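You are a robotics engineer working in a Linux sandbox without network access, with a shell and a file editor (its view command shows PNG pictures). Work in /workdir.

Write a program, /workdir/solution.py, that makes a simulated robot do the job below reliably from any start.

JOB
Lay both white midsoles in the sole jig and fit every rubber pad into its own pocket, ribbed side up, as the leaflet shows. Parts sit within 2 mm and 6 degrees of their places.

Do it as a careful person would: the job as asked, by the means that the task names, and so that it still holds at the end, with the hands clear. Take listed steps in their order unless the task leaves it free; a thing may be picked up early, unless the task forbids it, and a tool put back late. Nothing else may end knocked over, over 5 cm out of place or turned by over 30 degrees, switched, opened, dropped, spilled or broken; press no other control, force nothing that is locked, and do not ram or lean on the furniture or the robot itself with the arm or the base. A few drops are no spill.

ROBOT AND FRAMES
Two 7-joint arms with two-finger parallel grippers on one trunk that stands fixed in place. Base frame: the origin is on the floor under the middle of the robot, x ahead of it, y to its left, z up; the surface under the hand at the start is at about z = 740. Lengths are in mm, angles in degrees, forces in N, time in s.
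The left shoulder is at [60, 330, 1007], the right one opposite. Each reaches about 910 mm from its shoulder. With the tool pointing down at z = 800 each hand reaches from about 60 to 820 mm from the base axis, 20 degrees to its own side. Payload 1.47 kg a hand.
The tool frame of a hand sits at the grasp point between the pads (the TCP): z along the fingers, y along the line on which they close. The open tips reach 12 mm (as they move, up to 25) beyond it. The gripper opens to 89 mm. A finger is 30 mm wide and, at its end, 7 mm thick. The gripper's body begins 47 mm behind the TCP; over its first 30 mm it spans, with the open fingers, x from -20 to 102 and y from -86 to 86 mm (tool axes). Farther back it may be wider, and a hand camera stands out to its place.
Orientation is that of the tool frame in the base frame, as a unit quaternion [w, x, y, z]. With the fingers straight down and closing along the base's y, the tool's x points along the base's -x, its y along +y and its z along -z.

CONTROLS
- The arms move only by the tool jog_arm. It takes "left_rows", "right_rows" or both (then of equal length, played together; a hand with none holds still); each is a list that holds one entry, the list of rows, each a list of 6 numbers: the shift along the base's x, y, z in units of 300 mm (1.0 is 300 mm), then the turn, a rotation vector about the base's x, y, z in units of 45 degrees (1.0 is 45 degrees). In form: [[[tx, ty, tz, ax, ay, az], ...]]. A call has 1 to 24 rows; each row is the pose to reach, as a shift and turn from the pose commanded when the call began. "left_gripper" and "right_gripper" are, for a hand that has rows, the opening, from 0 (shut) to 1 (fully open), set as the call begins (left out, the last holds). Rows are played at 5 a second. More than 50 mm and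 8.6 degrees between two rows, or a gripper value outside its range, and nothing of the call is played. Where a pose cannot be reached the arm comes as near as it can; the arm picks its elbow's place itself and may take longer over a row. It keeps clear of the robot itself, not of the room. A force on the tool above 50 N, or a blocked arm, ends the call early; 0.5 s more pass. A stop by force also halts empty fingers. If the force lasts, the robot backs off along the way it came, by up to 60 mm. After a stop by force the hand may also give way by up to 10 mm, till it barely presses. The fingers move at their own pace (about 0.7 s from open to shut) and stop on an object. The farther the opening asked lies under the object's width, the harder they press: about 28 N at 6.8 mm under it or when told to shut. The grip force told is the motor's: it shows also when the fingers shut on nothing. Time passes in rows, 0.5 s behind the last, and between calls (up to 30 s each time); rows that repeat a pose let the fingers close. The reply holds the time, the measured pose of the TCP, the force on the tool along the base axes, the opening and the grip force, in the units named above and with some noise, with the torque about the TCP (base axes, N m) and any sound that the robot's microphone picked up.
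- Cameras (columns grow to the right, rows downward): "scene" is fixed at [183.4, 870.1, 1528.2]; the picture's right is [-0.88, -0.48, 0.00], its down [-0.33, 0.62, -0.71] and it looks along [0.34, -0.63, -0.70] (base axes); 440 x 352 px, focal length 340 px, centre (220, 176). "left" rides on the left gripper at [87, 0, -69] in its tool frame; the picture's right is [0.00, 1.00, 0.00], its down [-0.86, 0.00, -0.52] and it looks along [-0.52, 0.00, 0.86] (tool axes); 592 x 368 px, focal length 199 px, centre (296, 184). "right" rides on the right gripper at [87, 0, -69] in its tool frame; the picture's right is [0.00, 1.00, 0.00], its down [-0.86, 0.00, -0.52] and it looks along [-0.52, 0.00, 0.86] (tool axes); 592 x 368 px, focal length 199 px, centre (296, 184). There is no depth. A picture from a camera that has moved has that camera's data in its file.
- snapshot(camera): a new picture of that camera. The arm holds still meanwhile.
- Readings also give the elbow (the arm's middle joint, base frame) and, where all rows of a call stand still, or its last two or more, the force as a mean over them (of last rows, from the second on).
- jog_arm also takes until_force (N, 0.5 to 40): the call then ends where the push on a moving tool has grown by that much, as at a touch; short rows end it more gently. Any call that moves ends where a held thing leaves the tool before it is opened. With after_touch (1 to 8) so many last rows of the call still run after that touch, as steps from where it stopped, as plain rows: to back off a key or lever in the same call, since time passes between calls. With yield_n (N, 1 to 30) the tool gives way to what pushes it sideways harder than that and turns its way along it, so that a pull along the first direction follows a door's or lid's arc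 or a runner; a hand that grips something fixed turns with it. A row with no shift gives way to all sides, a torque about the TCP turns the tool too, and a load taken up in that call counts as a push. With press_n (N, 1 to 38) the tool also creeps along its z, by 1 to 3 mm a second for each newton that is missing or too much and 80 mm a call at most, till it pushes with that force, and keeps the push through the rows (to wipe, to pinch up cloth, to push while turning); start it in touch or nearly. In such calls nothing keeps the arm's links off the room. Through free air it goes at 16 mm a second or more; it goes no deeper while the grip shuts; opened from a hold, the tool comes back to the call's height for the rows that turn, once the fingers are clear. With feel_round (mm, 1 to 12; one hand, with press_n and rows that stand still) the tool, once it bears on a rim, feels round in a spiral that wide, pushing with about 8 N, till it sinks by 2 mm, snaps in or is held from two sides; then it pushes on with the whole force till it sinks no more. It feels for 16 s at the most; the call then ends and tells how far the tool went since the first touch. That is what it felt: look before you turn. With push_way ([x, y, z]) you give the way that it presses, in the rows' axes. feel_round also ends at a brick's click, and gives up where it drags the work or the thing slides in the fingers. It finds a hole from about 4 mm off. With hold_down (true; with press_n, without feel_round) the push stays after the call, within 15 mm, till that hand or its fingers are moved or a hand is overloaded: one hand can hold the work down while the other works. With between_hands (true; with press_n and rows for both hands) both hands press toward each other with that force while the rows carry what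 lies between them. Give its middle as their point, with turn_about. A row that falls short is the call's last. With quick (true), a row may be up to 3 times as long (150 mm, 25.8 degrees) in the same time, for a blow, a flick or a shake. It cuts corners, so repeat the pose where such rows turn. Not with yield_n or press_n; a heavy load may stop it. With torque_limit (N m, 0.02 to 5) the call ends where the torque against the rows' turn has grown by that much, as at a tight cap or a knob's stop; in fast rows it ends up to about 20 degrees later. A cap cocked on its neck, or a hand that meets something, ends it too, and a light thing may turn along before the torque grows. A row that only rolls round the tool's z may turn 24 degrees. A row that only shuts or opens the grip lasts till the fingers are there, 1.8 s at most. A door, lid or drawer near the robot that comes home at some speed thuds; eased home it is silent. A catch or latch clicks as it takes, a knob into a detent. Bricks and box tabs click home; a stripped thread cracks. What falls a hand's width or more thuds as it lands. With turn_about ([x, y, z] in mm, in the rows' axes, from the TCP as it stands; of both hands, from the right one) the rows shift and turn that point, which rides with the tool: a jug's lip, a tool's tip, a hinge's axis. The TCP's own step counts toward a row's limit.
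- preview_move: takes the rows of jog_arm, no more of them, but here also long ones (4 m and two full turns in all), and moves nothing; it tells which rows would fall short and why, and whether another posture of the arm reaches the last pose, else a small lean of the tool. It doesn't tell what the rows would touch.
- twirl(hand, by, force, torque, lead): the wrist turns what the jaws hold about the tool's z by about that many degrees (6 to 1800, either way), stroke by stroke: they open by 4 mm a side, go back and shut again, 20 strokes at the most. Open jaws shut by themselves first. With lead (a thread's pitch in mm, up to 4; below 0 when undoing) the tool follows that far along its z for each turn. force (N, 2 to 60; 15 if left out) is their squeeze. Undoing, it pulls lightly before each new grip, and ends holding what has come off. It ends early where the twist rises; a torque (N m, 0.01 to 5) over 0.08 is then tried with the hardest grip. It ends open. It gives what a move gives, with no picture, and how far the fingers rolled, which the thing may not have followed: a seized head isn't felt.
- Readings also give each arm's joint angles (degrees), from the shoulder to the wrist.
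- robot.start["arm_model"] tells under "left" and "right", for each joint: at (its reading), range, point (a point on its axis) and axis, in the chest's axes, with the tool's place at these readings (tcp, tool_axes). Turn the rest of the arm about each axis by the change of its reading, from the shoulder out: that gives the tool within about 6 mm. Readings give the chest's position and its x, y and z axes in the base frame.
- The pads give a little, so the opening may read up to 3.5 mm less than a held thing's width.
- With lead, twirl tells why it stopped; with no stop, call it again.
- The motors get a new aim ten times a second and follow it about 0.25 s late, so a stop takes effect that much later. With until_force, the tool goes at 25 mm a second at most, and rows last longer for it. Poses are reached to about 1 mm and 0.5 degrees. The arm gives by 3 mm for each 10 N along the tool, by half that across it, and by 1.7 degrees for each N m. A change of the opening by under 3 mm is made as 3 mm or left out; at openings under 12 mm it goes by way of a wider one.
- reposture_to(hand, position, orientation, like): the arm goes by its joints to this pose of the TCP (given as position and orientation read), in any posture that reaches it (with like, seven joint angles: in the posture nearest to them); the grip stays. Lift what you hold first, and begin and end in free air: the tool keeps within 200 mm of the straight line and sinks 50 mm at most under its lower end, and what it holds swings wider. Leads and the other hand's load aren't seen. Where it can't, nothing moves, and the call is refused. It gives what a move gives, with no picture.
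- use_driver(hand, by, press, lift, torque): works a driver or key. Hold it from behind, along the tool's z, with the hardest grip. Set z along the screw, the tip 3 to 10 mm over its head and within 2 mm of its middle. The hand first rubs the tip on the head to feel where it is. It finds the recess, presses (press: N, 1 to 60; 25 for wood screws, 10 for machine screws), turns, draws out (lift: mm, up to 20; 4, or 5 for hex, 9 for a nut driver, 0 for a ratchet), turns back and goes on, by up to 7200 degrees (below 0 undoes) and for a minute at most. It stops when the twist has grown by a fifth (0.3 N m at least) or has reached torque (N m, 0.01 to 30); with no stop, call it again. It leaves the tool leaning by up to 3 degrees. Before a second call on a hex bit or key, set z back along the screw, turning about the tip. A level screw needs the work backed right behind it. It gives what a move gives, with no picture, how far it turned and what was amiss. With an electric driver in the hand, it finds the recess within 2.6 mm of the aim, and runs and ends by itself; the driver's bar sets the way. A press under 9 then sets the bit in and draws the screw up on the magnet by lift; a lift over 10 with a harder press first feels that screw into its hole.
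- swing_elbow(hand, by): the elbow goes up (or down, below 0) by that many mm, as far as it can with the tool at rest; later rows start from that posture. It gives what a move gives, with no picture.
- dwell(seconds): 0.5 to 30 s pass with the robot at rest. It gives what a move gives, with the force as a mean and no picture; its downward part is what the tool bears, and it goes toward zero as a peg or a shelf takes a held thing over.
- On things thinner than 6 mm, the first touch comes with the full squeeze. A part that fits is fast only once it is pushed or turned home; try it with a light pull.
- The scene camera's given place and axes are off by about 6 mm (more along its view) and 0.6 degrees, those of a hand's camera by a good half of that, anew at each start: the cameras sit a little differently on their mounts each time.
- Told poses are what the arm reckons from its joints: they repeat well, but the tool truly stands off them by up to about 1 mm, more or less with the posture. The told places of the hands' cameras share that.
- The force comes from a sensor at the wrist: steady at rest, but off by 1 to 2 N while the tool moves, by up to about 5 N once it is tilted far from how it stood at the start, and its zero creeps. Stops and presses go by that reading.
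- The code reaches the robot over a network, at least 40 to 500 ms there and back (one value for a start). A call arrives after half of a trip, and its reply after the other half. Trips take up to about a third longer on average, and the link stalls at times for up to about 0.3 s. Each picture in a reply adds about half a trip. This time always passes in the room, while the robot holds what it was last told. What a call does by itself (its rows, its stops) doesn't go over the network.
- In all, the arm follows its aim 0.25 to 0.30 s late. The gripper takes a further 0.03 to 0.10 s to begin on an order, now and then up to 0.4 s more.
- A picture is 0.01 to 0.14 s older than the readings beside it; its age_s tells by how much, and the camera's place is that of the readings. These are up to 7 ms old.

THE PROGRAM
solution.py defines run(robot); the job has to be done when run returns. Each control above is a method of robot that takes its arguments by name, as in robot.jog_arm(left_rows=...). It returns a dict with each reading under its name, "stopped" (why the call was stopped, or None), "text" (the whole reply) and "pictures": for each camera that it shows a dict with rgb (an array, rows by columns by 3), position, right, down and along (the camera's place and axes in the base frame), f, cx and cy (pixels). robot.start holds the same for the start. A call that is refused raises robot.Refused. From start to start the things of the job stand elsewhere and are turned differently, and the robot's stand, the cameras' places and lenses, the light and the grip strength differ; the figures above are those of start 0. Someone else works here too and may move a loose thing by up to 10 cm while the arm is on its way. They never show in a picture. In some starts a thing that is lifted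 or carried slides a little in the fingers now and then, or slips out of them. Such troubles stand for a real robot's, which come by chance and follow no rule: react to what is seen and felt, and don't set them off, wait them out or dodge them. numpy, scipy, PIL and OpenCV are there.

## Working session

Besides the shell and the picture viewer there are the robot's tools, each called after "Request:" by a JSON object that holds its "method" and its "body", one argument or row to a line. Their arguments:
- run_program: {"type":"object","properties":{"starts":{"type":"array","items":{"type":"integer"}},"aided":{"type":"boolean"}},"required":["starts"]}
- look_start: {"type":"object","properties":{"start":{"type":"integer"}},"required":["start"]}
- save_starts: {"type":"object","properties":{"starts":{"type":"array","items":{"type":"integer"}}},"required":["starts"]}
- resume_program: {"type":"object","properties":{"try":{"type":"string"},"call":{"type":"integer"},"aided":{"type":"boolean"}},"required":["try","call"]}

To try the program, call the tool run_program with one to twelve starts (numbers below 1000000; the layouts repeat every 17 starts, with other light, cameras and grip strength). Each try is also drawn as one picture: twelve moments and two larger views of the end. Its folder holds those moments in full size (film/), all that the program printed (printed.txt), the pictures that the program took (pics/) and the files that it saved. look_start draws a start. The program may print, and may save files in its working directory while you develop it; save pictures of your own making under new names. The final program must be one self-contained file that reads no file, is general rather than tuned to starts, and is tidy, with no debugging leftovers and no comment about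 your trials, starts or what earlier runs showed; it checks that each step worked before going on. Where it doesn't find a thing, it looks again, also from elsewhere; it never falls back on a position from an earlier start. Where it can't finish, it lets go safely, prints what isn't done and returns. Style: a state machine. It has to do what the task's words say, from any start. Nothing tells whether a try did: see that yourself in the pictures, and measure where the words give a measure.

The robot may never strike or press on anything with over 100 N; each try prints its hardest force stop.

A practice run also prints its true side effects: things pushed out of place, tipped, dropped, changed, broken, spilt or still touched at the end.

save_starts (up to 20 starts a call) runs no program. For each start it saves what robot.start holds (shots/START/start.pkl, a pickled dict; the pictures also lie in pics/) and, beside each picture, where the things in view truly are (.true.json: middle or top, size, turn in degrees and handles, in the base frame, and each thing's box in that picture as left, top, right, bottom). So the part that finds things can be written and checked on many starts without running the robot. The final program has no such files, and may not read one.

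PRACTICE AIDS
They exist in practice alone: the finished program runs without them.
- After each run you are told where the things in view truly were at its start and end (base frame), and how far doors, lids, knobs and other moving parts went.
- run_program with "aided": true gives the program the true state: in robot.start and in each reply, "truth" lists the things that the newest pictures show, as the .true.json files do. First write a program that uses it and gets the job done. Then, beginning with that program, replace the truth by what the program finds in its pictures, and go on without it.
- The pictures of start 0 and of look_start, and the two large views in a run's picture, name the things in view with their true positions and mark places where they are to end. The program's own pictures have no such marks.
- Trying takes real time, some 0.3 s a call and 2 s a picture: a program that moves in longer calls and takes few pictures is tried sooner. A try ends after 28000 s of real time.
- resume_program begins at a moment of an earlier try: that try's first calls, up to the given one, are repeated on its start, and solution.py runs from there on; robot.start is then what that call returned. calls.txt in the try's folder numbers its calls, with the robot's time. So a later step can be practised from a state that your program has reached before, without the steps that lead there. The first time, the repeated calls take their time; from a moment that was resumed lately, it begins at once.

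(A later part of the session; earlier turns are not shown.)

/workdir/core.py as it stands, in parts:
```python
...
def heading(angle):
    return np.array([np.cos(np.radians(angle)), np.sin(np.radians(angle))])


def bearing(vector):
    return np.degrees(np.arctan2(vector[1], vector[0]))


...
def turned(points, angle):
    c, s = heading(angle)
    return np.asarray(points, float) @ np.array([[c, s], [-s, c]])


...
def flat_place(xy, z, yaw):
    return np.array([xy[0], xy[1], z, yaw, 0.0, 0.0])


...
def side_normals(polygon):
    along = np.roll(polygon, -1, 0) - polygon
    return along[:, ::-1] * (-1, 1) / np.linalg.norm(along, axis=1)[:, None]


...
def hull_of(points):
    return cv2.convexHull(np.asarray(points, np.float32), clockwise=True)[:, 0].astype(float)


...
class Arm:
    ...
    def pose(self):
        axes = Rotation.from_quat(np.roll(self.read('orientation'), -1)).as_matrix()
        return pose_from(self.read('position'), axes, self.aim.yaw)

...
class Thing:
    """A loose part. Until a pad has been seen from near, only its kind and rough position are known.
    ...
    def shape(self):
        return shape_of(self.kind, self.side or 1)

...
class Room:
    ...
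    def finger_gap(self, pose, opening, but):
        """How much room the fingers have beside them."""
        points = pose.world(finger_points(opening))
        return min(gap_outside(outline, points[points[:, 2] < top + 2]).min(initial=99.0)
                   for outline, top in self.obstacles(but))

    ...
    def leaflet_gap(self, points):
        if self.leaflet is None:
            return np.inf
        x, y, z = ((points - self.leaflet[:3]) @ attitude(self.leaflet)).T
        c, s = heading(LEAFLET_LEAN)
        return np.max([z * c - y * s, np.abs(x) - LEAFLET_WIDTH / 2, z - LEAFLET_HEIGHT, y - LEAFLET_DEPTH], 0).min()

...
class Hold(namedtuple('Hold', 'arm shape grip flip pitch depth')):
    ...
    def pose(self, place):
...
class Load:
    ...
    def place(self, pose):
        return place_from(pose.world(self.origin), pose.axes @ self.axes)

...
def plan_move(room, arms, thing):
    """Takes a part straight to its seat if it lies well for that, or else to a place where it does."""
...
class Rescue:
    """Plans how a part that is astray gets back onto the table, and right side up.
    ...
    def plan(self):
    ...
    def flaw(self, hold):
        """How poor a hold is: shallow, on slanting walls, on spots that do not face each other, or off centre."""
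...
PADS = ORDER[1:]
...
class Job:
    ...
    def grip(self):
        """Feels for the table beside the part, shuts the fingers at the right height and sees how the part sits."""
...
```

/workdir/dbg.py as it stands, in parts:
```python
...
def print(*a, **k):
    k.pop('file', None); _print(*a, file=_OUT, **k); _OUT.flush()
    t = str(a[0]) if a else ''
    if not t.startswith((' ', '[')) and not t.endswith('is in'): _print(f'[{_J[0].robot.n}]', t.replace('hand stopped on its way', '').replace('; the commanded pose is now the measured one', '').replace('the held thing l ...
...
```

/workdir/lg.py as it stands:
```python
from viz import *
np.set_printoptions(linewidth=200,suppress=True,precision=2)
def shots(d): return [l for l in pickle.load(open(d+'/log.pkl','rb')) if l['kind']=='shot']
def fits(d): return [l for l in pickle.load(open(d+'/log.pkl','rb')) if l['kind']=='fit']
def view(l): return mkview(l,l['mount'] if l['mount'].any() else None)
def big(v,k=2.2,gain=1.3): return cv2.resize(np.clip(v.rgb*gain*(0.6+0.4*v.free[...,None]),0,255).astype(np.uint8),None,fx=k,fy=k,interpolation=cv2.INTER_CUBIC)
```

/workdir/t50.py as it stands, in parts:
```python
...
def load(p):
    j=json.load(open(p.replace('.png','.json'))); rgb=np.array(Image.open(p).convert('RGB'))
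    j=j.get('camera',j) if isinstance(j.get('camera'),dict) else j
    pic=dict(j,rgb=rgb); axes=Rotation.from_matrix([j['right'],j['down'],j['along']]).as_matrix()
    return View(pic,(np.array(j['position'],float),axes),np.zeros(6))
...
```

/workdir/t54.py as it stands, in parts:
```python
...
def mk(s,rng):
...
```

Request:
{"method": "run_program", "body": {
  "starts": [2006,2007,2008,2009,2010,2011,2012,2013,2014]
}}

```text
start 2006: the program ran to its end; ended at 833 s after 453 calls; force stops 0; side effects: none; picture: runs/036_start2006/film.png
truly, at the start (base frame, mm): sole jig middle [590.0, 160.0, 753.0], turned -90.0 degrees; midsole middle [596.0, 399.0, 749.0], turned -91.0 degrees; heel pad middle [743.0, 335.0, 745.0], turned 177.0 degrees; arch plate middle [451.0, 467.0, 745.0], turned -98.0 degrees; inner ball pad middle [855.0, -191.0, 745.0], turned -113.0 degrees; outer ball pad middle [522.0, 590.0, 745.0], turned 97.0 degrees; flex pad middle [681.0, -231.0, 745.0], turned 11.0 degrees; toe pad middle [536.0, 523.0, 745.0], turned -37.0 degrees; midsole middle [615.0, -32.0, 749.0], turned -97.0 degrees; heel pad middle [706.0, -142.0, 745.0], turned -112.0 degrees; arch plate middle [457.0, -59.0, 745.0], turned -91.0 degrees; inner ball pad middle [750.0, 405.0, 745.0], turned 122.0 degrees; outer ball pad middle [778.0, -110.0, 745.0], turned 101.0 degrees; flex pad middle [322.0, 522.0, 745.0], turned 160.0 degrees; toe pad middle [485.0, -160.0, 745.0], turned 137.0 degrees; leaflet middle [888.0, 164.0, 873.0], turned -89.0 degrees
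truly, at the end (base frame, mm): sole jig middle [590.0, 160.0, 753.0], turned -90.0 degrees; midsole middle [592.0, 213.0, 761.0], turned -90.0 degrees; heel pad middle [516.0, 215.0, 770.0], turned -90.0 degrees; arch plate middle [573.0, 219.0, 770.0], turned -90.0 degrees; inner ball pad middle [630.0, 195.0, 770.0], turned -91.0 degrees; outer ball pad middle [621.0, 232.0, 770.0], turned -90.0 degrees; flex pad middle [653.0, 214.0, 770.0], turned -90.0 degrees; toe pad middle [677.0, 213.0, 770.0], turned -90.0 degrees; midsole middle [593.0, 106.0, 761.0], turned -91.0 degrees; heel pad middle [518.0, 106.0, 770.0], turned -91.0 degrees; arch plate middle [574.0, 101.0, 770.0], turned -90.0 degrees; inner ball pad middle [631.0, 123.0, 770.0], turned -91.0 degrees; outer ball pad middle [622.0, 87.0, 770.0], turned -90.0 degrees; flex pad middle [654.0, 105.0, 770.0], turned -91.0 degrees; toe pad middle [678.0, 106.0, 770.0], turned -89.0 degrees; leaflet middle [888.0, 164.0, 873.0], turned -89.0 degrees
sole -1 is in
sole +1 is in
arch +1 is in
approach: the arch is no longer where it was
locate: no arch where one was expected
arch -1 is in
heel -1 is in
heel +1 is in
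outer +1 is in
outer -1 is in
inner +1 is in
inner -1 is in
toe +1 is in
toe -1 is in
flex +1 is in
flex -1 is in
All parts are in their places.

start 2007: the program ran to its end; ended at 1165 s after 517 calls; force stops 0; side effects: none; picture: runs/036_start2007/film.png
truly, at the start (base frame, mm): sole jig middle [590.0, 10.0, 753.0], turned -90.0 degrees; midsole middle [562.0, 200.0, 749.0], turned -79.0 degrees; heel pad middle [715.0, 206.0, 745.0], turned -13.0 degrees; arch plate middle [702.0, 308.0, 745.0], turned 170.0 degrees; inner ball pad middle [619.0, -333.0, 745.0], turned -120.0 degrees; outer ball pad middle [597.0, 344.0, 745.0], turned 62.0 degrees; flex pad middle [704.0, -361.0, 745.0], turned 23.0 degrees; toe pad middle [363.0, 187.0, 745.0], turned 69.0 degrees; midsole middle [611.0, -176.0, 749.0], turned -95.0 degrees; heel pad middle [765.0, -276.0, 745.0], turned 96.0 degrees; arch plate middle [550.0, -283.0, 745.0], turned -58.0 degrees; inner ball pad middle [442.0, 354.0, 745.0], turned -91.0 degrees; outer ball pad middle [755.0, -11.0, 745.0], turned 160.0 degrees; flex pad middle [768.0, 319.0, 745.0], turned -79.0 degrees; toe pad middle [889.0, -348.0, 745.0], turned 83.0 degrees
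truly, at the end (base frame, mm): sole jig middle [590.0, 10.0, 753.0], turned -90.0 degrees; midsole middle [593.0, 64.0, 761.0], turned -90.0 degrees; heel pad middle [517.0, 66.0, 770.0], turned -90.0 degrees; arch plate middle [574.0, 70.0, 770.0], turned -90.0 degrees; inner ball pad middle [631.0, 47.0, 770.0], turned -90.0 degrees; outer ball pad middle [622.0, 84.0, 770.0], turned -90.0 degrees; flex pad middle [654.0, 65.0, 770.0], turned -90.0 degrees; toe pad middle [678.0, 64.0, 770.0], turned -90.0 degrees; midsole middle [593.0, -45.0, 761.0], turned -90.0 degrees; heel pad middle [517.0, -46.0, 770.0], turned -90.0 degrees; arch plate middle [574.0, -50.0, 770.0], turned -90.0 degrees; inner ball pad middle [631.0, -27.0, 770.0], turned -90.0 degrees; outer ball pad middle [622.0, -64.0, 770.0], turned -90.0 degrees; flex pad middle [654.0, -45.0, 770.0], turned -89.0 degrees; toe pad middle [678.0, -44.0, 770.0], turned -90.0 degrees
sole -1 is in
sole +1 is in
aim: the arch has slid in the fingers
arch +1 is in
arch -1 is in
heel -1 is in
heel +1 is in
outer +1 is in
outer -1 is in
inner +1 is in
inner -1 is in
toe +1 is in
aim: the toe has slid in the fingers
toe -1 is in
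flex +1 is in
carry: the left hand stopped on its way (stopped in row 9 (left hand): the held thing left the tool; the commanded pose is now the measured one)
carry: the left hand stopped on its way (stopped in row 8 (left hand): the held thing left the tool; the commanded pose is now the measured one)
flex -1 is in
All parts are in their places.

start 2008: the program ran to its end; ended at 982 s after 480 calls; force stops 0; side effects: none; picture: runs/036_start2008/film.png
truly, at the start (base frame, mm): sole jig middle [590.0, 110.0, 753.0], turned -90.0 degrees; midsole middle [590.0, 302.0, 749.0], turned -93.0 degrees; heel pad middle [636.0, 399.0, 745.0], turned 22.0 degrees; arch plate middle [522.0, 514.0, 745.0], turned -96.0 degrees; inner ball pad middle [380.0, 127.0, 745.0], turned 28.0 degrees; outer ball pad middle [743.0, 338.0, 745.0], turned -128.0 degrees; flex pad middle [563.0, -281.0, 745.0], turned -7.0 degrees; toe pad middle [600.0, 543.0, 745.0], turned 37.0 degrees; midsole middle [478.0, -93.0, 749.0], turned -89.0 degrees; heel pad middle [409.0, -247.0, 745.0], turned -34.0 degrees; arch plate middle [635.0, -132.0, 745.0], turned -57.0 degrees; inner ball pad middle [750.0, 424.0, 745.0], turned 42.0 degrees; outer ball pad middle [757.0, -161.0, 745.0], turned 38.0 degrees; flex pad middle [327.0, 282.0, 745.0], turned 147.0 degrees; toe pad middle [893.0, -174.0, 745.0], turned -143.0 degrees
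truly, at the end (base frame, mm): sole jig middle [543.0, 116.0, 753.0], turned -90.0 degrees; midsole middle [546.0, 170.0, 761.0], turned -90.0 degrees; heel pad middle [470.0, 172.0, 770.0], turned -90.0 degrees; arch plate middle [527.0, 175.0, 770.0], turned -90.0 degrees; inner ball pad middle [583.0, 152.0, 770.0], turned -90.0 degrees; outer ball pad middle [575.0, 189.0, 770.0], turned -90.0 degrees; flex pad middle [606.0, 170.0, 770.0], turned -90.0 degrees; toe pad middle [630.0, 169.0, 770.0], turned -90.0 degrees; midsole middle [547.0, 62.0, 761.0], turned -90.0 degrees; heel pad middle [470.0, 60.0, 770.0], turned -90.0 degrees; arch plate middle [527.0, 56.0, 770.0], turned -90.0 degrees; inner ball pad middle [584.0, 80.0, 770.0], turned -90.0 degrees; outer ball pad middle [575.0, 42.0, 770.0], turned -89.0 degrees; flex pad middle [608.0, 62.0, 770.0], turned -90.0 degrees; toe pad middle [631.0, 62.0, 770.0], turned -89.0 degrees
calibrate: the jig is not where it was seen
sole +1 is in
sole -1 is in
arch -1 is in
arch +1 is in
heel +1 is in
heel -1 is in
carry: the right hand stopped on its way (stopped in row 5 (right hand): the held thing left the tool; the commanded pose is now the measured one)
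outer -1 is in
outer +1 is in
inner -1 is in
inner +1 is in
toe +1 is in
toe -1 is in
flex +1 is in
flex -1 is in
All parts are in their places.

start 2009: the program ran to its end; ended at 1020 s after 532 calls; force stops 0; side effects: none; picture: runs/036_start2009/film.png
truly, at the start (base frame, mm): sole jig middle [590.0, 160.0, 753.0], turned -90.0 degrees; midsole middle [608.0, 340.0, 749.0], turned -94.0 degrees; heel pad middle [595.0, 474.0, 745.0], turned 156.0 degrees; arch plate middle [489.0, 475.0, 745.0], turned 17.0 degrees; inner ball pad middle [812.0, -92.0, 745.0], turned 128.0 degrees; outer ball pad middle [355.0, 389.0, 745.0], turned 25.0 degrees; flex pad middle [710.0, -132.0, 745.0], turned 2.0 degrees; toe pad middle [613.0, 601.0, 745.0], turned 69.0 degrees; midsole middle [497.0, -30.0, 749.0], turned -86.0 degrees; heel pad middle [713.0, -208.0, 745.0], turned -59.0 degrees; arch plate middle [494.0, -136.0, 745.0], turned -95.0 degrees; inner ball pad middle [448.0, 589.0, 745.0], turned -67.0 degrees; outer ball pad middle [425.0, -147.0, 745.0], turned 134.0 degrees; flex pad middle [785.0, 516.0, 745.0], turned 152.0 degrees; toe pad middle [608.0, -170.0, 745.0], turned -93.0 degrees
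truly, at the end (base frame, mm): sole jig middle [594.0, 152.0, 753.0], turned -94.0 degrees; midsole middle [600.0, 206.0, 761.0], turned -93.0 degrees; heel pad middle [524.0, 211.0, 770.0], turned -93.0 degrees; arch plate middle [581.0, 212.0, 770.0], turned -92.0 degrees; inner ball pad middle [637.0, 186.0, 770.0], turned -93.0 degrees; outer ball pad middle [630.0, 223.0, 770.0], turned -93.0 degrees; flex pad middle [660.0, 203.0, 770.0], turned -93.0 degrees; toe pad middle [684.0, 200.0, 770.0], turned -93.0 degrees; midsole middle [594.0, 98.0, 761.0], turned -94.0 degrees; heel pad middle [518.0, 101.0, 770.0], turned -94.0 degrees; arch plate middle [575.0, 93.0, 770.0], turned -94.0 degrees; inner ball pad middle [633.0, 113.0, 770.0], turned -94.0 degrees; outer ball pad middle [622.0, 77.0, 770.0], turned -93.0 degrees; flex pad middle [655.0, 94.0, 770.0], turned -94.0 degrees; toe pad middle [678.0, 94.0, 770.0], turned -94.0 degrees
sole +1 is in
sole -1 is in
arch -1 is in
arch +1 is in
heel +1 is in
heel -1 is in
outer -1 is in
outer +1 is in
inner -1 is in
inner +1 is in
toe -1 is in
insert: the grip on the toe has changed
toe +1 is in
carry: the left hand stopped on its way (stopped in row 19 (left hand): the held thing left the tool; the commanded pose is now the measured one)
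grip: the fingers have no room beside the flex
grip: the left hand stopped on its way (short of its goal)
aim: the jig is no longer where it was
flex -1 is in
flex +1 is in
All parts are in their places.

start 2010: the program ran to its end; ended at 1007 s after 481 calls; force stops 0; side effects: none; picture: runs/036_start2010/film.png
truly, at the start (base frame, mm): sole jig middle [590.0, -40.0, 753.0], turned -90.0 degrees; midsole middle [594.0, 197.0, 749.0], turned -99.0 degrees; heel pad middle [822.0, 382.0, 745.0], turned 14.0 degrees; arch plate middle [679.0, 314.0, 745.0], turned -136.0 degrees; inner ball pad middle [584.0, -337.0, 745.0], turned 23.0 degrees; outer ball pad middle [379.0, 161.0, 745.0], turned 44.0 degrees; flex pad middle [634.0, -396.0, 745.0], turned -2.0 degrees; toe pad middle [599.0, 372.0, 745.0], turned 131.0 degrees; midsole middle [590.0, -224.0, 749.0], turned -94.0 degrees; heel pad middle [770.0, -425.0, 745.0], turned 113.0 degrees; arch plate middle [424.0, -281.0, 745.0], turned -92.0 degrees; inner ball pad middle [793.0, 248.0, 745.0], turned -32.0 degrees; outer ball pad middle [343.0, -134.0, 745.0], turned -150.0 degrees; flex pad middle [406.0, 314.0, 745.0], turned -173.0 degrees; toe pad middle [466.0, -385.0, 745.0], turned 139.0 degrees; leaflet middle [856.0, -27.0, 873.0], turned -98.0 degrees
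truly, at the end (base frame, mm): sole jig middle [537.0, 23.0, 753.0], turned -90.0 degrees; midsole middle [539.0, 77.0, 761.0], turned -90.0 degrees; heel pad middle [463.0, 78.0, 770.0], turned -90.0 degrees; arch plate middle [520.0, 82.0, 770.0], turned -90.0 degrees; inner ball pad middle [576.0, 58.0, 770.0], turned -90.0 degrees; outer ball pad middle [567.0, 96.0, 770.0], turned -91.0 degrees; flex pad middle [600.0, 77.0, 770.0], turned -90.0 degrees; toe pad middle [623.0, 76.0, 770.0], turned -90.0 degrees; midsole middle [540.0, -32.0, 761.0], turned -89.0 degrees; heel pad middle [465.0, -36.0, 770.0], turned -89.0 degrees; arch plate middle [521.0, -39.0, 770.0], turned -90.0 degrees; inner ball pad middle [577.0, -14.0, 770.0], turned -89.0 degrees; outer ball pad middle [570.0, -52.0, 770.0], turned -88.0 degrees; flex pad middle [601.0, -32.0, 770.0], turned -89.0 degrees; toe pad middle [624.0, -31.0, 770.0], turned -89.0 degrees; leaflet middle [856.0, -27.0, 873.0], turned -98.0 degrees
calibrate: the jig is not where it was seen
sole +1 is in
sole -1 is in
arch -1 is in
arch +1 is in
locate: no heel where one was expected
heel +1 is in
heel -1 is in
outer -1 is in
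outer +1 is in
inner -1 is in
inner +1 is in
toe -1 is in
toe +1 is in
flex -1 is in
insert: the flex does not go into its seat
flex +1 is in
All parts are in their places.

start 2011: the program ran to its end; ended at 808 s after 413 calls; force stops 0; side effects: none; picture: runs/036_start2011/film.png
truly, at the start (base frame, mm): sole jig middle [590.0, -40.0, 753.0], turned -90.0 degrees; midsole middle [528.0, 178.0, 749.0], turned -92.0 degrees; heel pad middle [654.0, 263.0, 745.0], turned -177.0 degrees; arch plate middle [767.0, 377.0, 745.0], turned -23.0 degrees; inner ball pad middle [410.0, -355.0, 745.0], turned -144.0 degrees; outer ball pad middle [685.0, 384.0, 745.0], turned 69.0 degrees; flex pad middle [671.0, -429.0, 745.0], turned 7.0 degrees; toe pad middle [421.0, 334.0, 745.0], turned 19.0 degrees; midsole middle [549.0, -226.0, 749.0], turned -95.0 degrees; heel pad middle [873.0, -391.0, 745.0], turned -79.0 degrees; arch plate middle [513.0, -364.0, 745.0], turned -83.0 degrees; inner ball pad middle [676.0, 155.0, 745.0], turned 133.0 degrees; outer ball pad middle [819.0, -301.0, 745.0], turned 123.0 degrees; flex pad middle [413.0, 417.0, 745.0], turned -155.0 degrees; toe pad middle [605.0, -326.0, 745.0], turned -55.0 degrees
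truly, at the end (base frame, mm): sole jig middle [590.0, -40.0, 753.0], turned -90.0 degrees; midsole middle [593.0, 15.0, 761.0], turned -90.0 degrees; heel pad middle [517.0, 17.0, 770.0], turned -90.0 degrees; arch plate middle [573.0, 21.0, 770.0], turned -90.0 degrees; inner ball pad middle [630.0, -3.0, 770.0], turned -90.0 degrees; outer ball pad middle [621.0, 34.0, 770.0], turned -91.0 degrees; flex pad middle [654.0, 15.0, 770.0], turned -90.0 degrees; toe pad middle [677.0, 15.0, 770.0], turned -90.0 degrees; midsole middle [593.0, -95.0, 761.0], turned -90.0 degrees; heel pad middle [517.0, -97.0, 770.0], turned -89.0 degrees; arch plate middle [574.0, -101.0, 770.0], turned -90.0 degrees; inner ball pad middle [631.0, -76.0, 770.0], turned -89.0 degrees; outer ball pad middle [622.0, -114.0, 770.0], turned -89.0 degrees; flex pad middle [654.0, -95.0, 770.0], turned -89.0 degrees; toe pad middle [677.0, -95.0, 770.0], turned -90.0 degrees
sole -1 is in
sole +1 is in
arch +1 is in
arch -1 is in
heel -1 is in
heel +1 is in
outer +1 is in
outer -1 is in
inner +1 is in
inner -1 is in
toe +1 is in
toe -1 is in
flex +1 is in
flex -1 is in
All parts are in their places.

start 2012: the program ran to its end; ended at 1150 s after 568 calls; force stops 0; side effects: none; picture: runs/036_start2012/film.png
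truly, at the start (base frame, mm): sole jig middle [627.0, 130.0, 753.0], turned -174.0 degrees; midsole middle [324.0, 331.0, 749.0], turned -9.0 degrees; heel pad middle [663.0, 436.0, 745.0], turned 84.0 degrees; arch plate middle [765.0, 412.0, 745.0], turned 151.0 degrees; inner ball pad middle [564.0, -261.0, 745.0], turned -18.0 degrees; outer ball pad middle [663.0, 321.0, 745.0], turned -79.0 degrees; flex pad middle [588.0, -188.0, 745.0], turned 29.0 degrees; toe pad middle [432.0, 109.0, 745.0], turned 64.0 degrees; midsole middle [602.0, -86.0, 749.0], turned -97.0 degrees; heel pad middle [796.0, -215.0, 745.0], turned 32.0 degrees; arch plate middle [441.0, -114.0, 745.0], turned -95.0 degrees; inner ball pad middle [506.0, 452.0, 745.0], turned 42.0 degrees; outer ball pad middle [317.0, -93.0, 745.0], turned -103.0 degrees; flex pad middle [850.0, 396.0, 745.0], turned 159.0 degrees; toe pad middle [678.0, -182.0, 745.0], turned -34.0 degrees
truly, at the end (base frame, mm): sole jig middle [627.0, 130.0, 753.0], turned -174.0 degrees; midsole middle [682.0, 133.0, 761.0], turned -175.0 degrees; heel pad middle [564.0, 198.0, 770.0], turned -174.0 degrees; arch plate middle [686.0, 153.0, 770.0], turned -175.0 degrees; inner ball pad middle [668.0, 94.0, 770.0], turned -175.0 degrees; outer ball pad middle [704.0, 106.0, 770.0], turned -175.0 degrees; flex pad middle [689.0, 73.0, 770.0], turned -175.0 degrees; toe pad middle [690.0, 49.0, 770.0], turned -175.0 degrees; midsole middle [574.0, 123.0, 761.0], turned -174.0 degrees; heel pad middle [677.0, 209.0, 770.0], turned -175.0 degrees; arch plate middle [566.0, 142.0, 770.0], turned -174.0 degrees; inner ball pad middle [596.0, 87.0, 770.0], turned -174.0 degrees; outer ball pad middle [558.0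, 92.0, 770.0], turned -174.0 degrees; flex pad middle [579.0, 63.0, 770.0], turned -174.0 degrees; toe pad middle [583.0, 39.0, 770.0], turned -174.0 degrees
carry: the right hand stopped on its way (stopped in row 14 (right hand): the held thing left the tool; the commanded pose is now the measured one)
sole -1 is in
sole +1 is in
arch +1 is in
arch -1 is in
carry: the left hand stopped on its way (stopped in row 11 (left hand): the held thing left the tool; the commanded pose is now the measured one)
heel +1 is in
heel -1 is in
carry: the left hand stopped on its way (stopped in row 5 (left hand): the held thing left the tool; the commanded pose is now the measured one)
outer +1 is in
outer -1 is in
inner +1 is in
inner -1 is in
toe +1 is in
toe -1 is in
carry: the left hand stopped on its way (stopped in row 17 (left hand): the held thing left the tool; the commanded pose is now the measured one)
flex +1 is in
flex -1 is in
All parts are in their places.

start 2013: the program ran to its end; ended at 920 s after 484 calls; force stops 0; side effects: none; picture: runs/036_start2013/film.png
truly, at the start (base frame, mm): sole jig middle [590.0, 10.0, 753.0], turned -90.0 degrees; midsole middle [636.0, 193.0, 749.0], turned -94.0 degrees; heel pad middle [557.0, 308.0, 745.0], turned 23.0 degrees; arch plate middle [540.0, 433.0, 745.0], turned 6.0 degrees; inner ball pad middle [644.0, -366.0, 745.0], turned -82.0 degrees; outer ball pad middle [829.0, 296.0, 745.0], turned 141.0 degrees; flex pad middle [673.0, -285.0, 745.0], turned 21.0 degrees; toe pad middle [372.0, 66.0, 745.0], turned 58.0 degrees; midsole middle [620.0, -185.0, 749.0], turned -91.0 degrees; heel pad middle [481.0, -355.0, 745.0], turned -30.0 degrees; arch plate middle [574.0, -274.0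, 745.0], turned -107.0 degrees; inner ball pad middle [729.0, 445.0, 745.0], turned 170.0 degrees; outer ball pad middle [809.0, -257.0, 745.0], turned -174.0 degrees; flex pad middle [393.0, 236.0, 745.0], turned 19.0 degrees; toe pad middle [306.0, -129.0, 745.0], turned 43.0 degrees
truly, at the end (base frame, mm): sole jig middle [590.0, 10.0, 753.0], turned -90.0 degrees; midsole middle [593.0, 64.0, 761.0], turned -90.0 degrees; heel pad middle [518.0, 66.0, 770.0], turned -90.0 degrees; arch plate middle [575.0, 70.0, 770.0], turned -90.0 degrees; inner ball pad middle [631.0, 46.0, 770.0], turned -90.0 degrees; outer ball pad middle [623.0, 83.0, 770.0], turned -90.0 degrees; flex pad middle [654.0, 64.0, 770.0], turned -90.0 degrees; toe pad middle [677.0, 63.0, 770.0], turned -90.0 degrees; midsole middle [593.0, -44.0, 761.0], turned -90.0 degrees; heel pad middle [517.0, -45.0, 770.0], turned -90.0 degrees; arch plate middle [573.0, -49.0, 770.0], turned -91.0 degrees; inner ball pad middle [631.0, -26.0, 770.0], turned -90.0 degrees; outer ball pad middle [621.0, -63.0, 770.0], turned -90.0 degrees; flex pad middle [653.0, -45.0, 770.0], turned -90.0 degrees; toe pad middle [677.0, -44.0, 770.0], turned -90.0 degrees
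sole +1 is in
sole -1 is in
arch -1 is in
locate: no arch where one was expected
aim: the arch has slid in the fingers
arch +1 is in
heel +1 is in
heel -1 is in
outer -1 is in
aim: the outer has slid in the fingers
outer +1 is in
inner -1 is in
inner +1 is in
toe -1 is in
toe +1 is in
flex -1 is in
flex +1 is in
All parts are in their places.

start 2014: the program ran to its end; ended at 764 s after 420 calls; force stops 0; side effects: none; picture: runs/036_start2014/film.png
truly, at the start (base frame, mm): sole jig middle [640.0, 60.0, 753.0], turned -90.0 degrees; midsole middle [678.0, 253.0, 749.0], turned -92.0 degrees; heel pad middle [482.0, 327.0, 745.0], turned 141.0 degrees; arch plate middle [615.0, 458.0, 745.0], turned 57.0 degrees; inner ball pad middle [786.0, -211.0, 745.0], turned -133.0 degrees; outer ball pad middle [650.0, 384.0, 745.0], turned -93.0 degrees; flex pad middle [659.0, -199.0, 745.0], turned 22.0 degrees; toe pad middle [579.0, 346.0, 745.0], turned -40.0 degrees; midsole middle [481.0, -129.0, 749.0], turned 99.0 degrees; heel pad middle [404.0, -242.0, 745.0], turned -67.0 degrees; arch plate middle [569.0, -252.0, 745.0], turned -100.0 degrees; inner ball pad middle [831.0, 408.0, 745.0], turned -22.0 degrees; outer ball pad middle [772.0, -147.0, 745.0], turned 38.0 degrees; flex pad middle [512.0, 466.0, 745.0], turned 3.0 degrees; toe pad middle [675.0, -305.0, 745.0], turned 14.0 degrees
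truly, at the end (base frame, mm): sole jig middle [640.0, 60.0, 753.0], turned -90.0 degrees; midsole middle [643.0, 114.0, 761.0], turned -90.0 degrees; heel pad middle [567.0, 116.0, 770.0], turned -90.0 degrees; arch plate middle [624.0, 120.0, 770.0], turned -90.0 degrees; inner ball pad middle [681.0, 96.0, 770.0], turned -91.0 degrees; outer ball pad middle [672.0, 133.0, 770.0], turned -91.0 degrees; flex pad middle [704.0, 115.0, 770.0], turned -90.0 degrees; toe pad middle [728.0, 113.0, 770.0], turned -90.0 degrees; midsole middle [641.0, 6.0, 761.0], turned -90.0 degrees; heel pad middle [564.0, 4.0, 770.0], turned -90.0 degrees; arch plate middle [621.0, 0.0, 770.0], turned -90.0 degrees; inner ball pad middle [679.0, 24.0, 770.0], turned -89.0 degrees; outer ball pad middle [669.0, -13.0, 770.0], turned -89.0 degrees; flex pad middle [701.0, 6.0, 770.0], turned -90.0 degrees; toe pad middle [725.0, 7.0, 770.0], turned -90.0 degrees
sole +1 is in
sole -1 is in
arch -1 is in
arch +1 is in
heel +1 is in
heel -1 is in
outer -1 is in
outer +1 is in
inner -1 is in
inner +1 is in
toe -1 is in
toe +1 is in
flex -1 is in
flex +1 is in
All parts are in their places.
```

```bash
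cd /workdir && python - <<'E'
import json
j=json.load(open('shots/0/pics/000_left.true.json')); print(j.keys()); print({k:v for k,v in j.items() if k!='things'}); print(j['things'][:2])
E
ls runs/036_start2009/pics | tail -76 | grep png | tr '\n' ' '; sed -n '395,470p' runs/036_start2009/calls.txt | awk '{printf "%s:%s:%s ", $1,$2,substr($4,1,4)}'
```

```text
dict_keys(['time_s', 'things'])
{'time_s': 0.0}
[{'name': 'sole jig', 'centre': [590.0, 160.0, 753.0], 'size': [230.0, 250.0, 26.0], 'yaw': -90.0, 'tilt': 0, 'foot_top_z': [740.0, 766.0], 'box': [224, 135, 334, 226]}, {'name': 'midsole', 'centre': [596.0, 399.0, 749.0], 'size': [80.0, 210.0, 18.0], 'yaw': -91.0, 'tilt': 0, 'foot_top_z': [740.0, 758.0], 'box': [358, 146, 402, 224]}]
418_left.png 424_left.png 426_left.png 435_left.png 437_left.png 439_left.png 456_left.png 458_left.png 463_left.png 467_left.png 480_left.png 482_left.png 484_left.png 486_left.png 492_right.png 494_right.png 496_right.png 498_right.png 502_right.png 505_right.png 507_right.png 510_right.png 514_left.png 519_left.png 522_left.png 531_left.png 534_right.png 537_right.png 539_right.png 541_right.png 543_right.png 555_right.png 559_left.png 564_left.png 567_left.png 576_left.png 578_left.png 580_left.png 395:740.8:jog_ 396:742.3:jog_ 397:743.5:jog_ 398:744.9:jog_ 399:745.9:swin 400:747.7:jog_ 401:752.4:jog_ 402:755.5:jog_ 403:756.9:jog_ 404:758.2:jog_ 405:759.7:jog_ 406:760.9:swin 407:763.8:jog_ 408:763.9:snap 409:766.6:jog_ 410:766.7:snap 411:768.0:jog_ 412:770.9:jog_ 413:771.9:jog_ 414:773.6:jog_ 415:773.7:snap 416:775.0:jog_ 417:779.7:jog_ 418:781.9:jog_ 419:782.0:snap 420:783.4:jog_ 421:784.4:jog_ 422:785.4:jog_ 423:786.9:jog_ 424:788.1:swin 425:790.4:jog_ 426:795.0:jog_ 427:798.5:jog_ 428:799.9:jog_ 429:801.1:jog_ 430:805.4:jog_ 431:805.5:snap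 432:808.4:jog_ 433:808.5:snap 434:811.8:jog_ 435:812.0:snap 436:814.9:jog_ 437:815.0:snap 438:817.1:jog_ 439:821.8:jog_ 440:826.4:jog_ 441:827.8:jog_ 442:827.9:snap 443:830.9:jog_ 444:831.0:snap 445:834.3:jog_ 446:834.4:snap 447:837.3:jog_ 448:837.4:snap 449:850.5:jog_ 450:852.0:swin 451:856.4:jog_ 452:856.5:snap 453:861.5:jog_ 454:864.4:jog_ 455:864.5:snap 456:867.5:jog_ 457:867.7:snap 458:873.5:jog_ 459:873.7:snap 460:878.8:jog_ 461:880.4:repo 462:885.6:jog_ 463:885.8:snap 464:887.2:jog_ 465:890.2:jog_ 466:891.3:jog_ 467:892.7:jog_ 468:892.8:snap 469:894.3:jog_ 470:896.3:jog_ 
```

View /workdir/start0/pics/000_left.png

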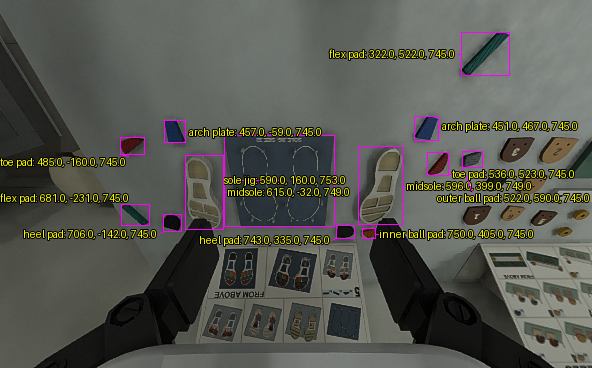

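```bash
cd /workdir && ls runs/036_start2009/pics | grep png | sed 's/.png//' | tr '\n' ' ' | cut -c700-; echo; grep -n snapshot runs/036_start2009/calls.txt | awk -F'[: ]' '$1>330{printf "%s ",$1}'; sed -n '350,398p' runs/036_start2009/calls.txt | awk '{printf "%s:%s:%s ", $1,$2,substr($4,1,4)}'; cat > mos.py <<'E'
import sys,glob,cv2,numpy as np,json
d=sys.argv[1]; ims=[]
for n in sys.argv[2:]:
    p=glob.glob(f'runs/{d}/pics/{int(n):03d}_*.png')[0]; im=np.clip(cv2.imread(p)*1.4,0,255).astype(np.uint8)[:300,66:526].copy()
    cv2.putText(im,f"{n} {json.load(open(p[:-3]+'json'))['position']}",(5,15),0,0.45,(0,255,255),1); ims.append(im)
while len(ims)%3: ims.append(ims[0]*0)
cv2.imwrite('m1.png',np.vstack([np.hstack(ims[i:i+3]) for i in range(0,len(ims),3)]))
E
python mos.py 036_start2009 418 424 426 435 437 439 456 458 463
```

```text
ight 327_right 332_left 337_left 340_left 346_left 348_left 352_left 357_left 361_left 367_left 369_left 372_left 377_left 379_left 382_left 395_left 397_left 402_left 409_left 411_left 414_left 416_left 418_left 424_left 426_left 435_left 437_left 439_left 456_left 458_left 463_left 467_left 480_left 482_left 484_left 486_left 492_right 494_right 496_right 498_right 502_right 505_right 507_right 510_right 514_left 519_left 522_left 531_left 534_right 537_right 539_right 541_right 543_right 555_right 559_left 564_left 567_left 576_left 578_left 580_left 

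333 335 338 350 352 357 363 365 368 370 372 377 379 388 390 392 408 410 415 419 431 433 435 437 442 444 446 448 452 455 457 459 463 468 471 480 483 485 487 489 491 503 506 511 514 523 525 527 350:652.5:snap 351:657.4:jog_ 352:657.5:snap 353:659.0:jog_ 354:661.9:jog_ 355:662.9:jog_ 356:664.5:jog_ 357:664.7:snap 358:666.0:jog_ 359:670.4:jog_ 360:671.6:jog_ 361:672.7:jog_ 362:675.0:jog_ 363:675.1:snap 364:679.2:jog_ 365:679.4:snap 366:684.5:jog_ 367:686.7:jog_ 368:686.8:snap 369:692.7:jog_ 370:692.8:snap 371:698.0:jog_ 372:698.1:snap 373:699.5:jog_ 374:701.1:jog_ 375:702.3:jog_ 376:706.1:jog_ 377:706.2:snap 378:710.3:jog_ 379:710.4:snap 380:711.9:jog_ 381:714.8:jog_ 382:715.8:jog_ 383:718.5:jog_ 384:720.5:jog_ 385:721.5:jog_ 386:722.6:jog_ 387:724.9:jog_ 388:725.0:snap 389:729.7:jog_ 390:729.8:snap 391:735.5:jog_ 392:735.6:snap 393:737.0:jog_ 394:739.8:jog_ 395:740.8:jog_ 396:742.3:jog_ 397:743.5:jog_ 398:744.9:jog_ 
```

View /workdir/m1.png

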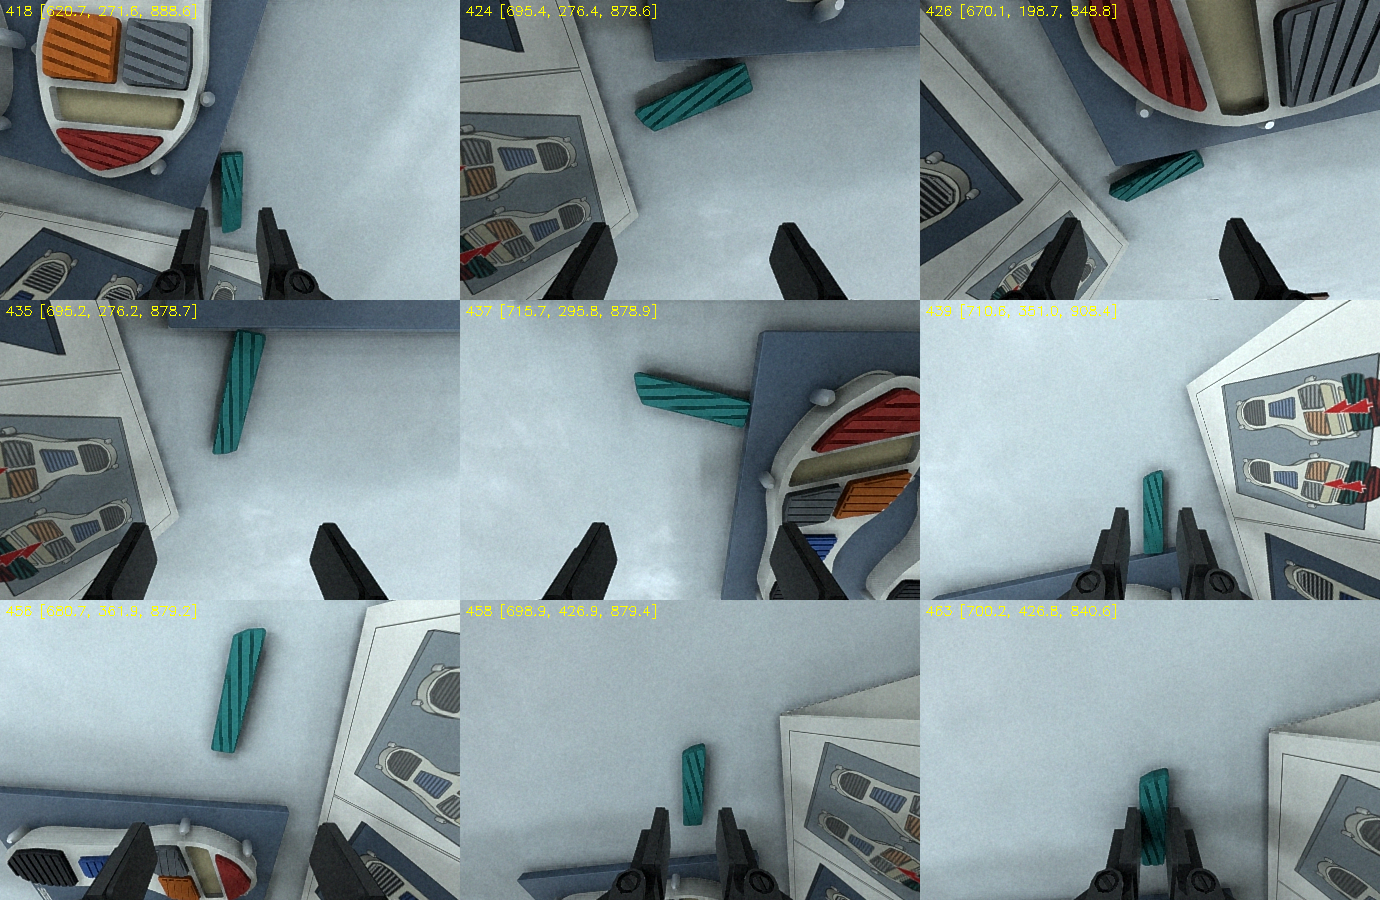

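```bash
cd /workdir && cat > t58.py <<'E'
from t54 import *
rng=np.random.default_rng(int(sys.argv[1])); res=[]
for n in range(30):
    s=int(rng.integers(17)); room,arms=mk(s,rng); k=PADS[n%6]; th=Thing(k,flat_place((0,0),740,rng.uniform(0,360)),1); room.loose=[th]
    J=room.jig; side=rng.choice([0,180,270]); d=heading(J[3]+side); half=115 if side!=270 else 125
    if rng.random()<0.6:
        h=hull_of(th.shape.outline); ln=np.linalg.norm(np.roll(h,-1,0)-h,axis=1); i=rng.choice(len(h),p=ln**2/(ln**2).sum())
        th.place[3]=J[3]+side+180-bearing(side_normals(h)[i])+rng.normal()*3
    ext=-(turned(th.shape.outline,th.place[3])@d).min()
    th.place[:2]=J[:2]+d*(half+ext+rng.uniform(0,3))+heading(J[3]+side+90)*rng.uniform(-110,110)
    if room.leaflet_gap(th.solid)<10: continue
    t0=time.time(); p=plan_move(room,arms,th); g=None
    if p: g=min(room.finger_gap(p.hold.pose(th.place),o,th) for o in (p.hold.opening,p.hold.grip.width))
    o=f'{s} {k} {th.place[:2]} gap {g and round(g,1)}'
    if g is None or g<1:
        R=Rescue(room,arms,th); q=R.plan()
        o+=' rescue '+(str(q) if q is None else f'w {q.hold.grip.width:.0f} pitch {q.hold.pitch} depth {q.hold.depth:.1f} flaw {R.flaw(q.hold):.1f}')
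        print(o,round(time.time()-t0),flush=True)
    res.append(g)
print(len(res))
E
python t58.py 1 > b1.txt & python t58.py 2 > b2.txt; wait; cat b1.txt b2.txt
cat > t59.py <<'E'
from lg import *
import sys
for d in sys.argv[1:]:
    last={}; o=[]
    for l in shots('runs/'+d):
        for t in l['truth'] or []:
            if t['name']=='midsole' and t['centre'][2]==761 and l['load'] is None or (t['name']=='midsole' and t['centre'][2]==761 and l['thing'][0]!='sole'):
                k=int(t['centre'][1]>l['jig'][1]); v=tuple(t['centre'][:2])
                if last.get(k)!=v: o.append(f"{k}:{l['call']} {l['state']} {l['thing'][0]} {v}"); last[k]=v
    print(d,o)
E
python t59.py 035_start107 035_start109 035_start112 035_start113 | cut -c1-700
```

```text
8 flex [696. 187.] gap -2.6 rescue w 72 pitch 0 depth 9.2 flaw 0.1 1
2 arch [450. 120.] gap -2.3 rescue w 45 pitch 0 depth 9.2 flaw 0.5 3
13 arch [501.   2.] gap -3.6 rescue w 45 pitch 0 depth 9.2 flaw 0.7 4
16 flex [453. 145.] gap -2.2 rescue w 71 pitch 0 depth 9.2 flaw 0.0 2
30
10 toe [590. 189.] gap -8.3 rescue w 56 pitch 0 depth 9.2 flaw 2.0 4
1 flex [ 664. -118.] gap -10.4 rescue w 72 pitch 0 depth 9.2 flaw 0.0 2
13 outer [685. 141.] gap -0.0 rescue w 28 pitch 0 depth 9.2 flaw 0.8 2
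8 toe [576. -64.] gap -11.7 rescue w 54 pitch 0 depth 9.2 flaw 6.9 6
7 flex [ 533. -116.] gap -5.1 rescue w 71 pitch 0 depth 9.2 flaw 0.0 2
11 inner [ 634. -172.] gap -1.9 rescue w 27 pitch 0 depth 9.2 flaw 0.7 4
11 toe [453.  30.] gap -5.7 rescue w 56 pitch 0 depth 9.2 flaw 0.4 2
10 flex [516. 187.] gap -8.5 rescue w 71 pitch 0 depth 9.2 flaw 0.0 1
30
035_start107 ['0:76 check sole (592.0, -95.0)', '1:98 check sole (592.0, 14.0)', '0:138 check arch (593.0, -94.0)', '1:262 check inner (593.0, 14.0)', '0:393 check flex (592.0, -94.0)']
035_start109 ['1:119 check sole (537.0, 68.0)', '0:141 check sole (536.0, -39.0)', '0:403 check inner (537.0, -40.0)', '0:492 check flex (535.0, -40.0)']
035_start112 ['1:70 check sole (592.0, 114.0)', '0:90 check sole (592.0, 6.0)', '0:127 check arch (593.0, 5.0)', '1:259 check outer (593.0, 114.0)', '1:299 check inner (592.0, 114.0)']
035_start113 ['0:75 check sole (592.0, -94.0)', '1:97 check sole (593.0, 15.0)', '1:120 check arch (593.0, 14.0)', '0:159 check heel (593.0, -94.0)', '0:428 check flex (591.0, -94.0)']
```

```bash
cd /workdir && ls && wc -l src/*.py solution.py && cmp solution.py bak/final_036.py && echo same
```

```text
a.txt
avg.py
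b.txt
b1.txt
b2.txt
ba1.py
bad1.pkl
bad2.pkl
bak
build.py
colstat.py
core.py
dbg.py
dev.py
drops.py
ed.py
episodes.pkl
exp_rec.py
geo.py
jig_outline.pkl
lg.py
lib0.py
lib1.py
m1.png
m2.png
mos.py
mounts.pkl
o0.txt
o1.txt
pad_avg.pkl
pics
pins.npy
play.py
pockets.pkl
polys.py
res.py
runs
shots
sole_avg.npy
solution.py
src
srch.py
st.py
start0
stop.py
t0.py
t1.py
t10.py
t11.py
t12.py
t13.py
t14.py
t15.py
t16.py
t17.py
t18.py
t19.py
t2.py
t20.py
t21.py
t22.py
t23.py
t24.py
t25.py
t26.py
t3.py
t30.py
t31.py
t32.py
t33.py
t34.py
t35.py
t4.py
t40.py
t41.py
t42.py
t43.py
t44.py
t45.py
t46.py
t47.py
t48.py
t49.py
t5.py
t50.py
t51.py
t52.py
t53.py
t54.py
t55.py
t56.py
t57.py
t58.py
t59.py
t6.py
t7.py
t8.py
t9.py
tab.py
v0.png
v1.png
v2.png
v3.png
v4.png
v5.png
v6.png
v7.png
v8.png
v9.py
viz.py
   260 src/a_model.py
   177 src/b_vision.py
   196 src/c_arm.py
   166 src/d_room.py
   365 src/e_find.py
   232 src/f_plan.py
   682 src/g_job.py
  2078 solution.py
  4156 total
same
```

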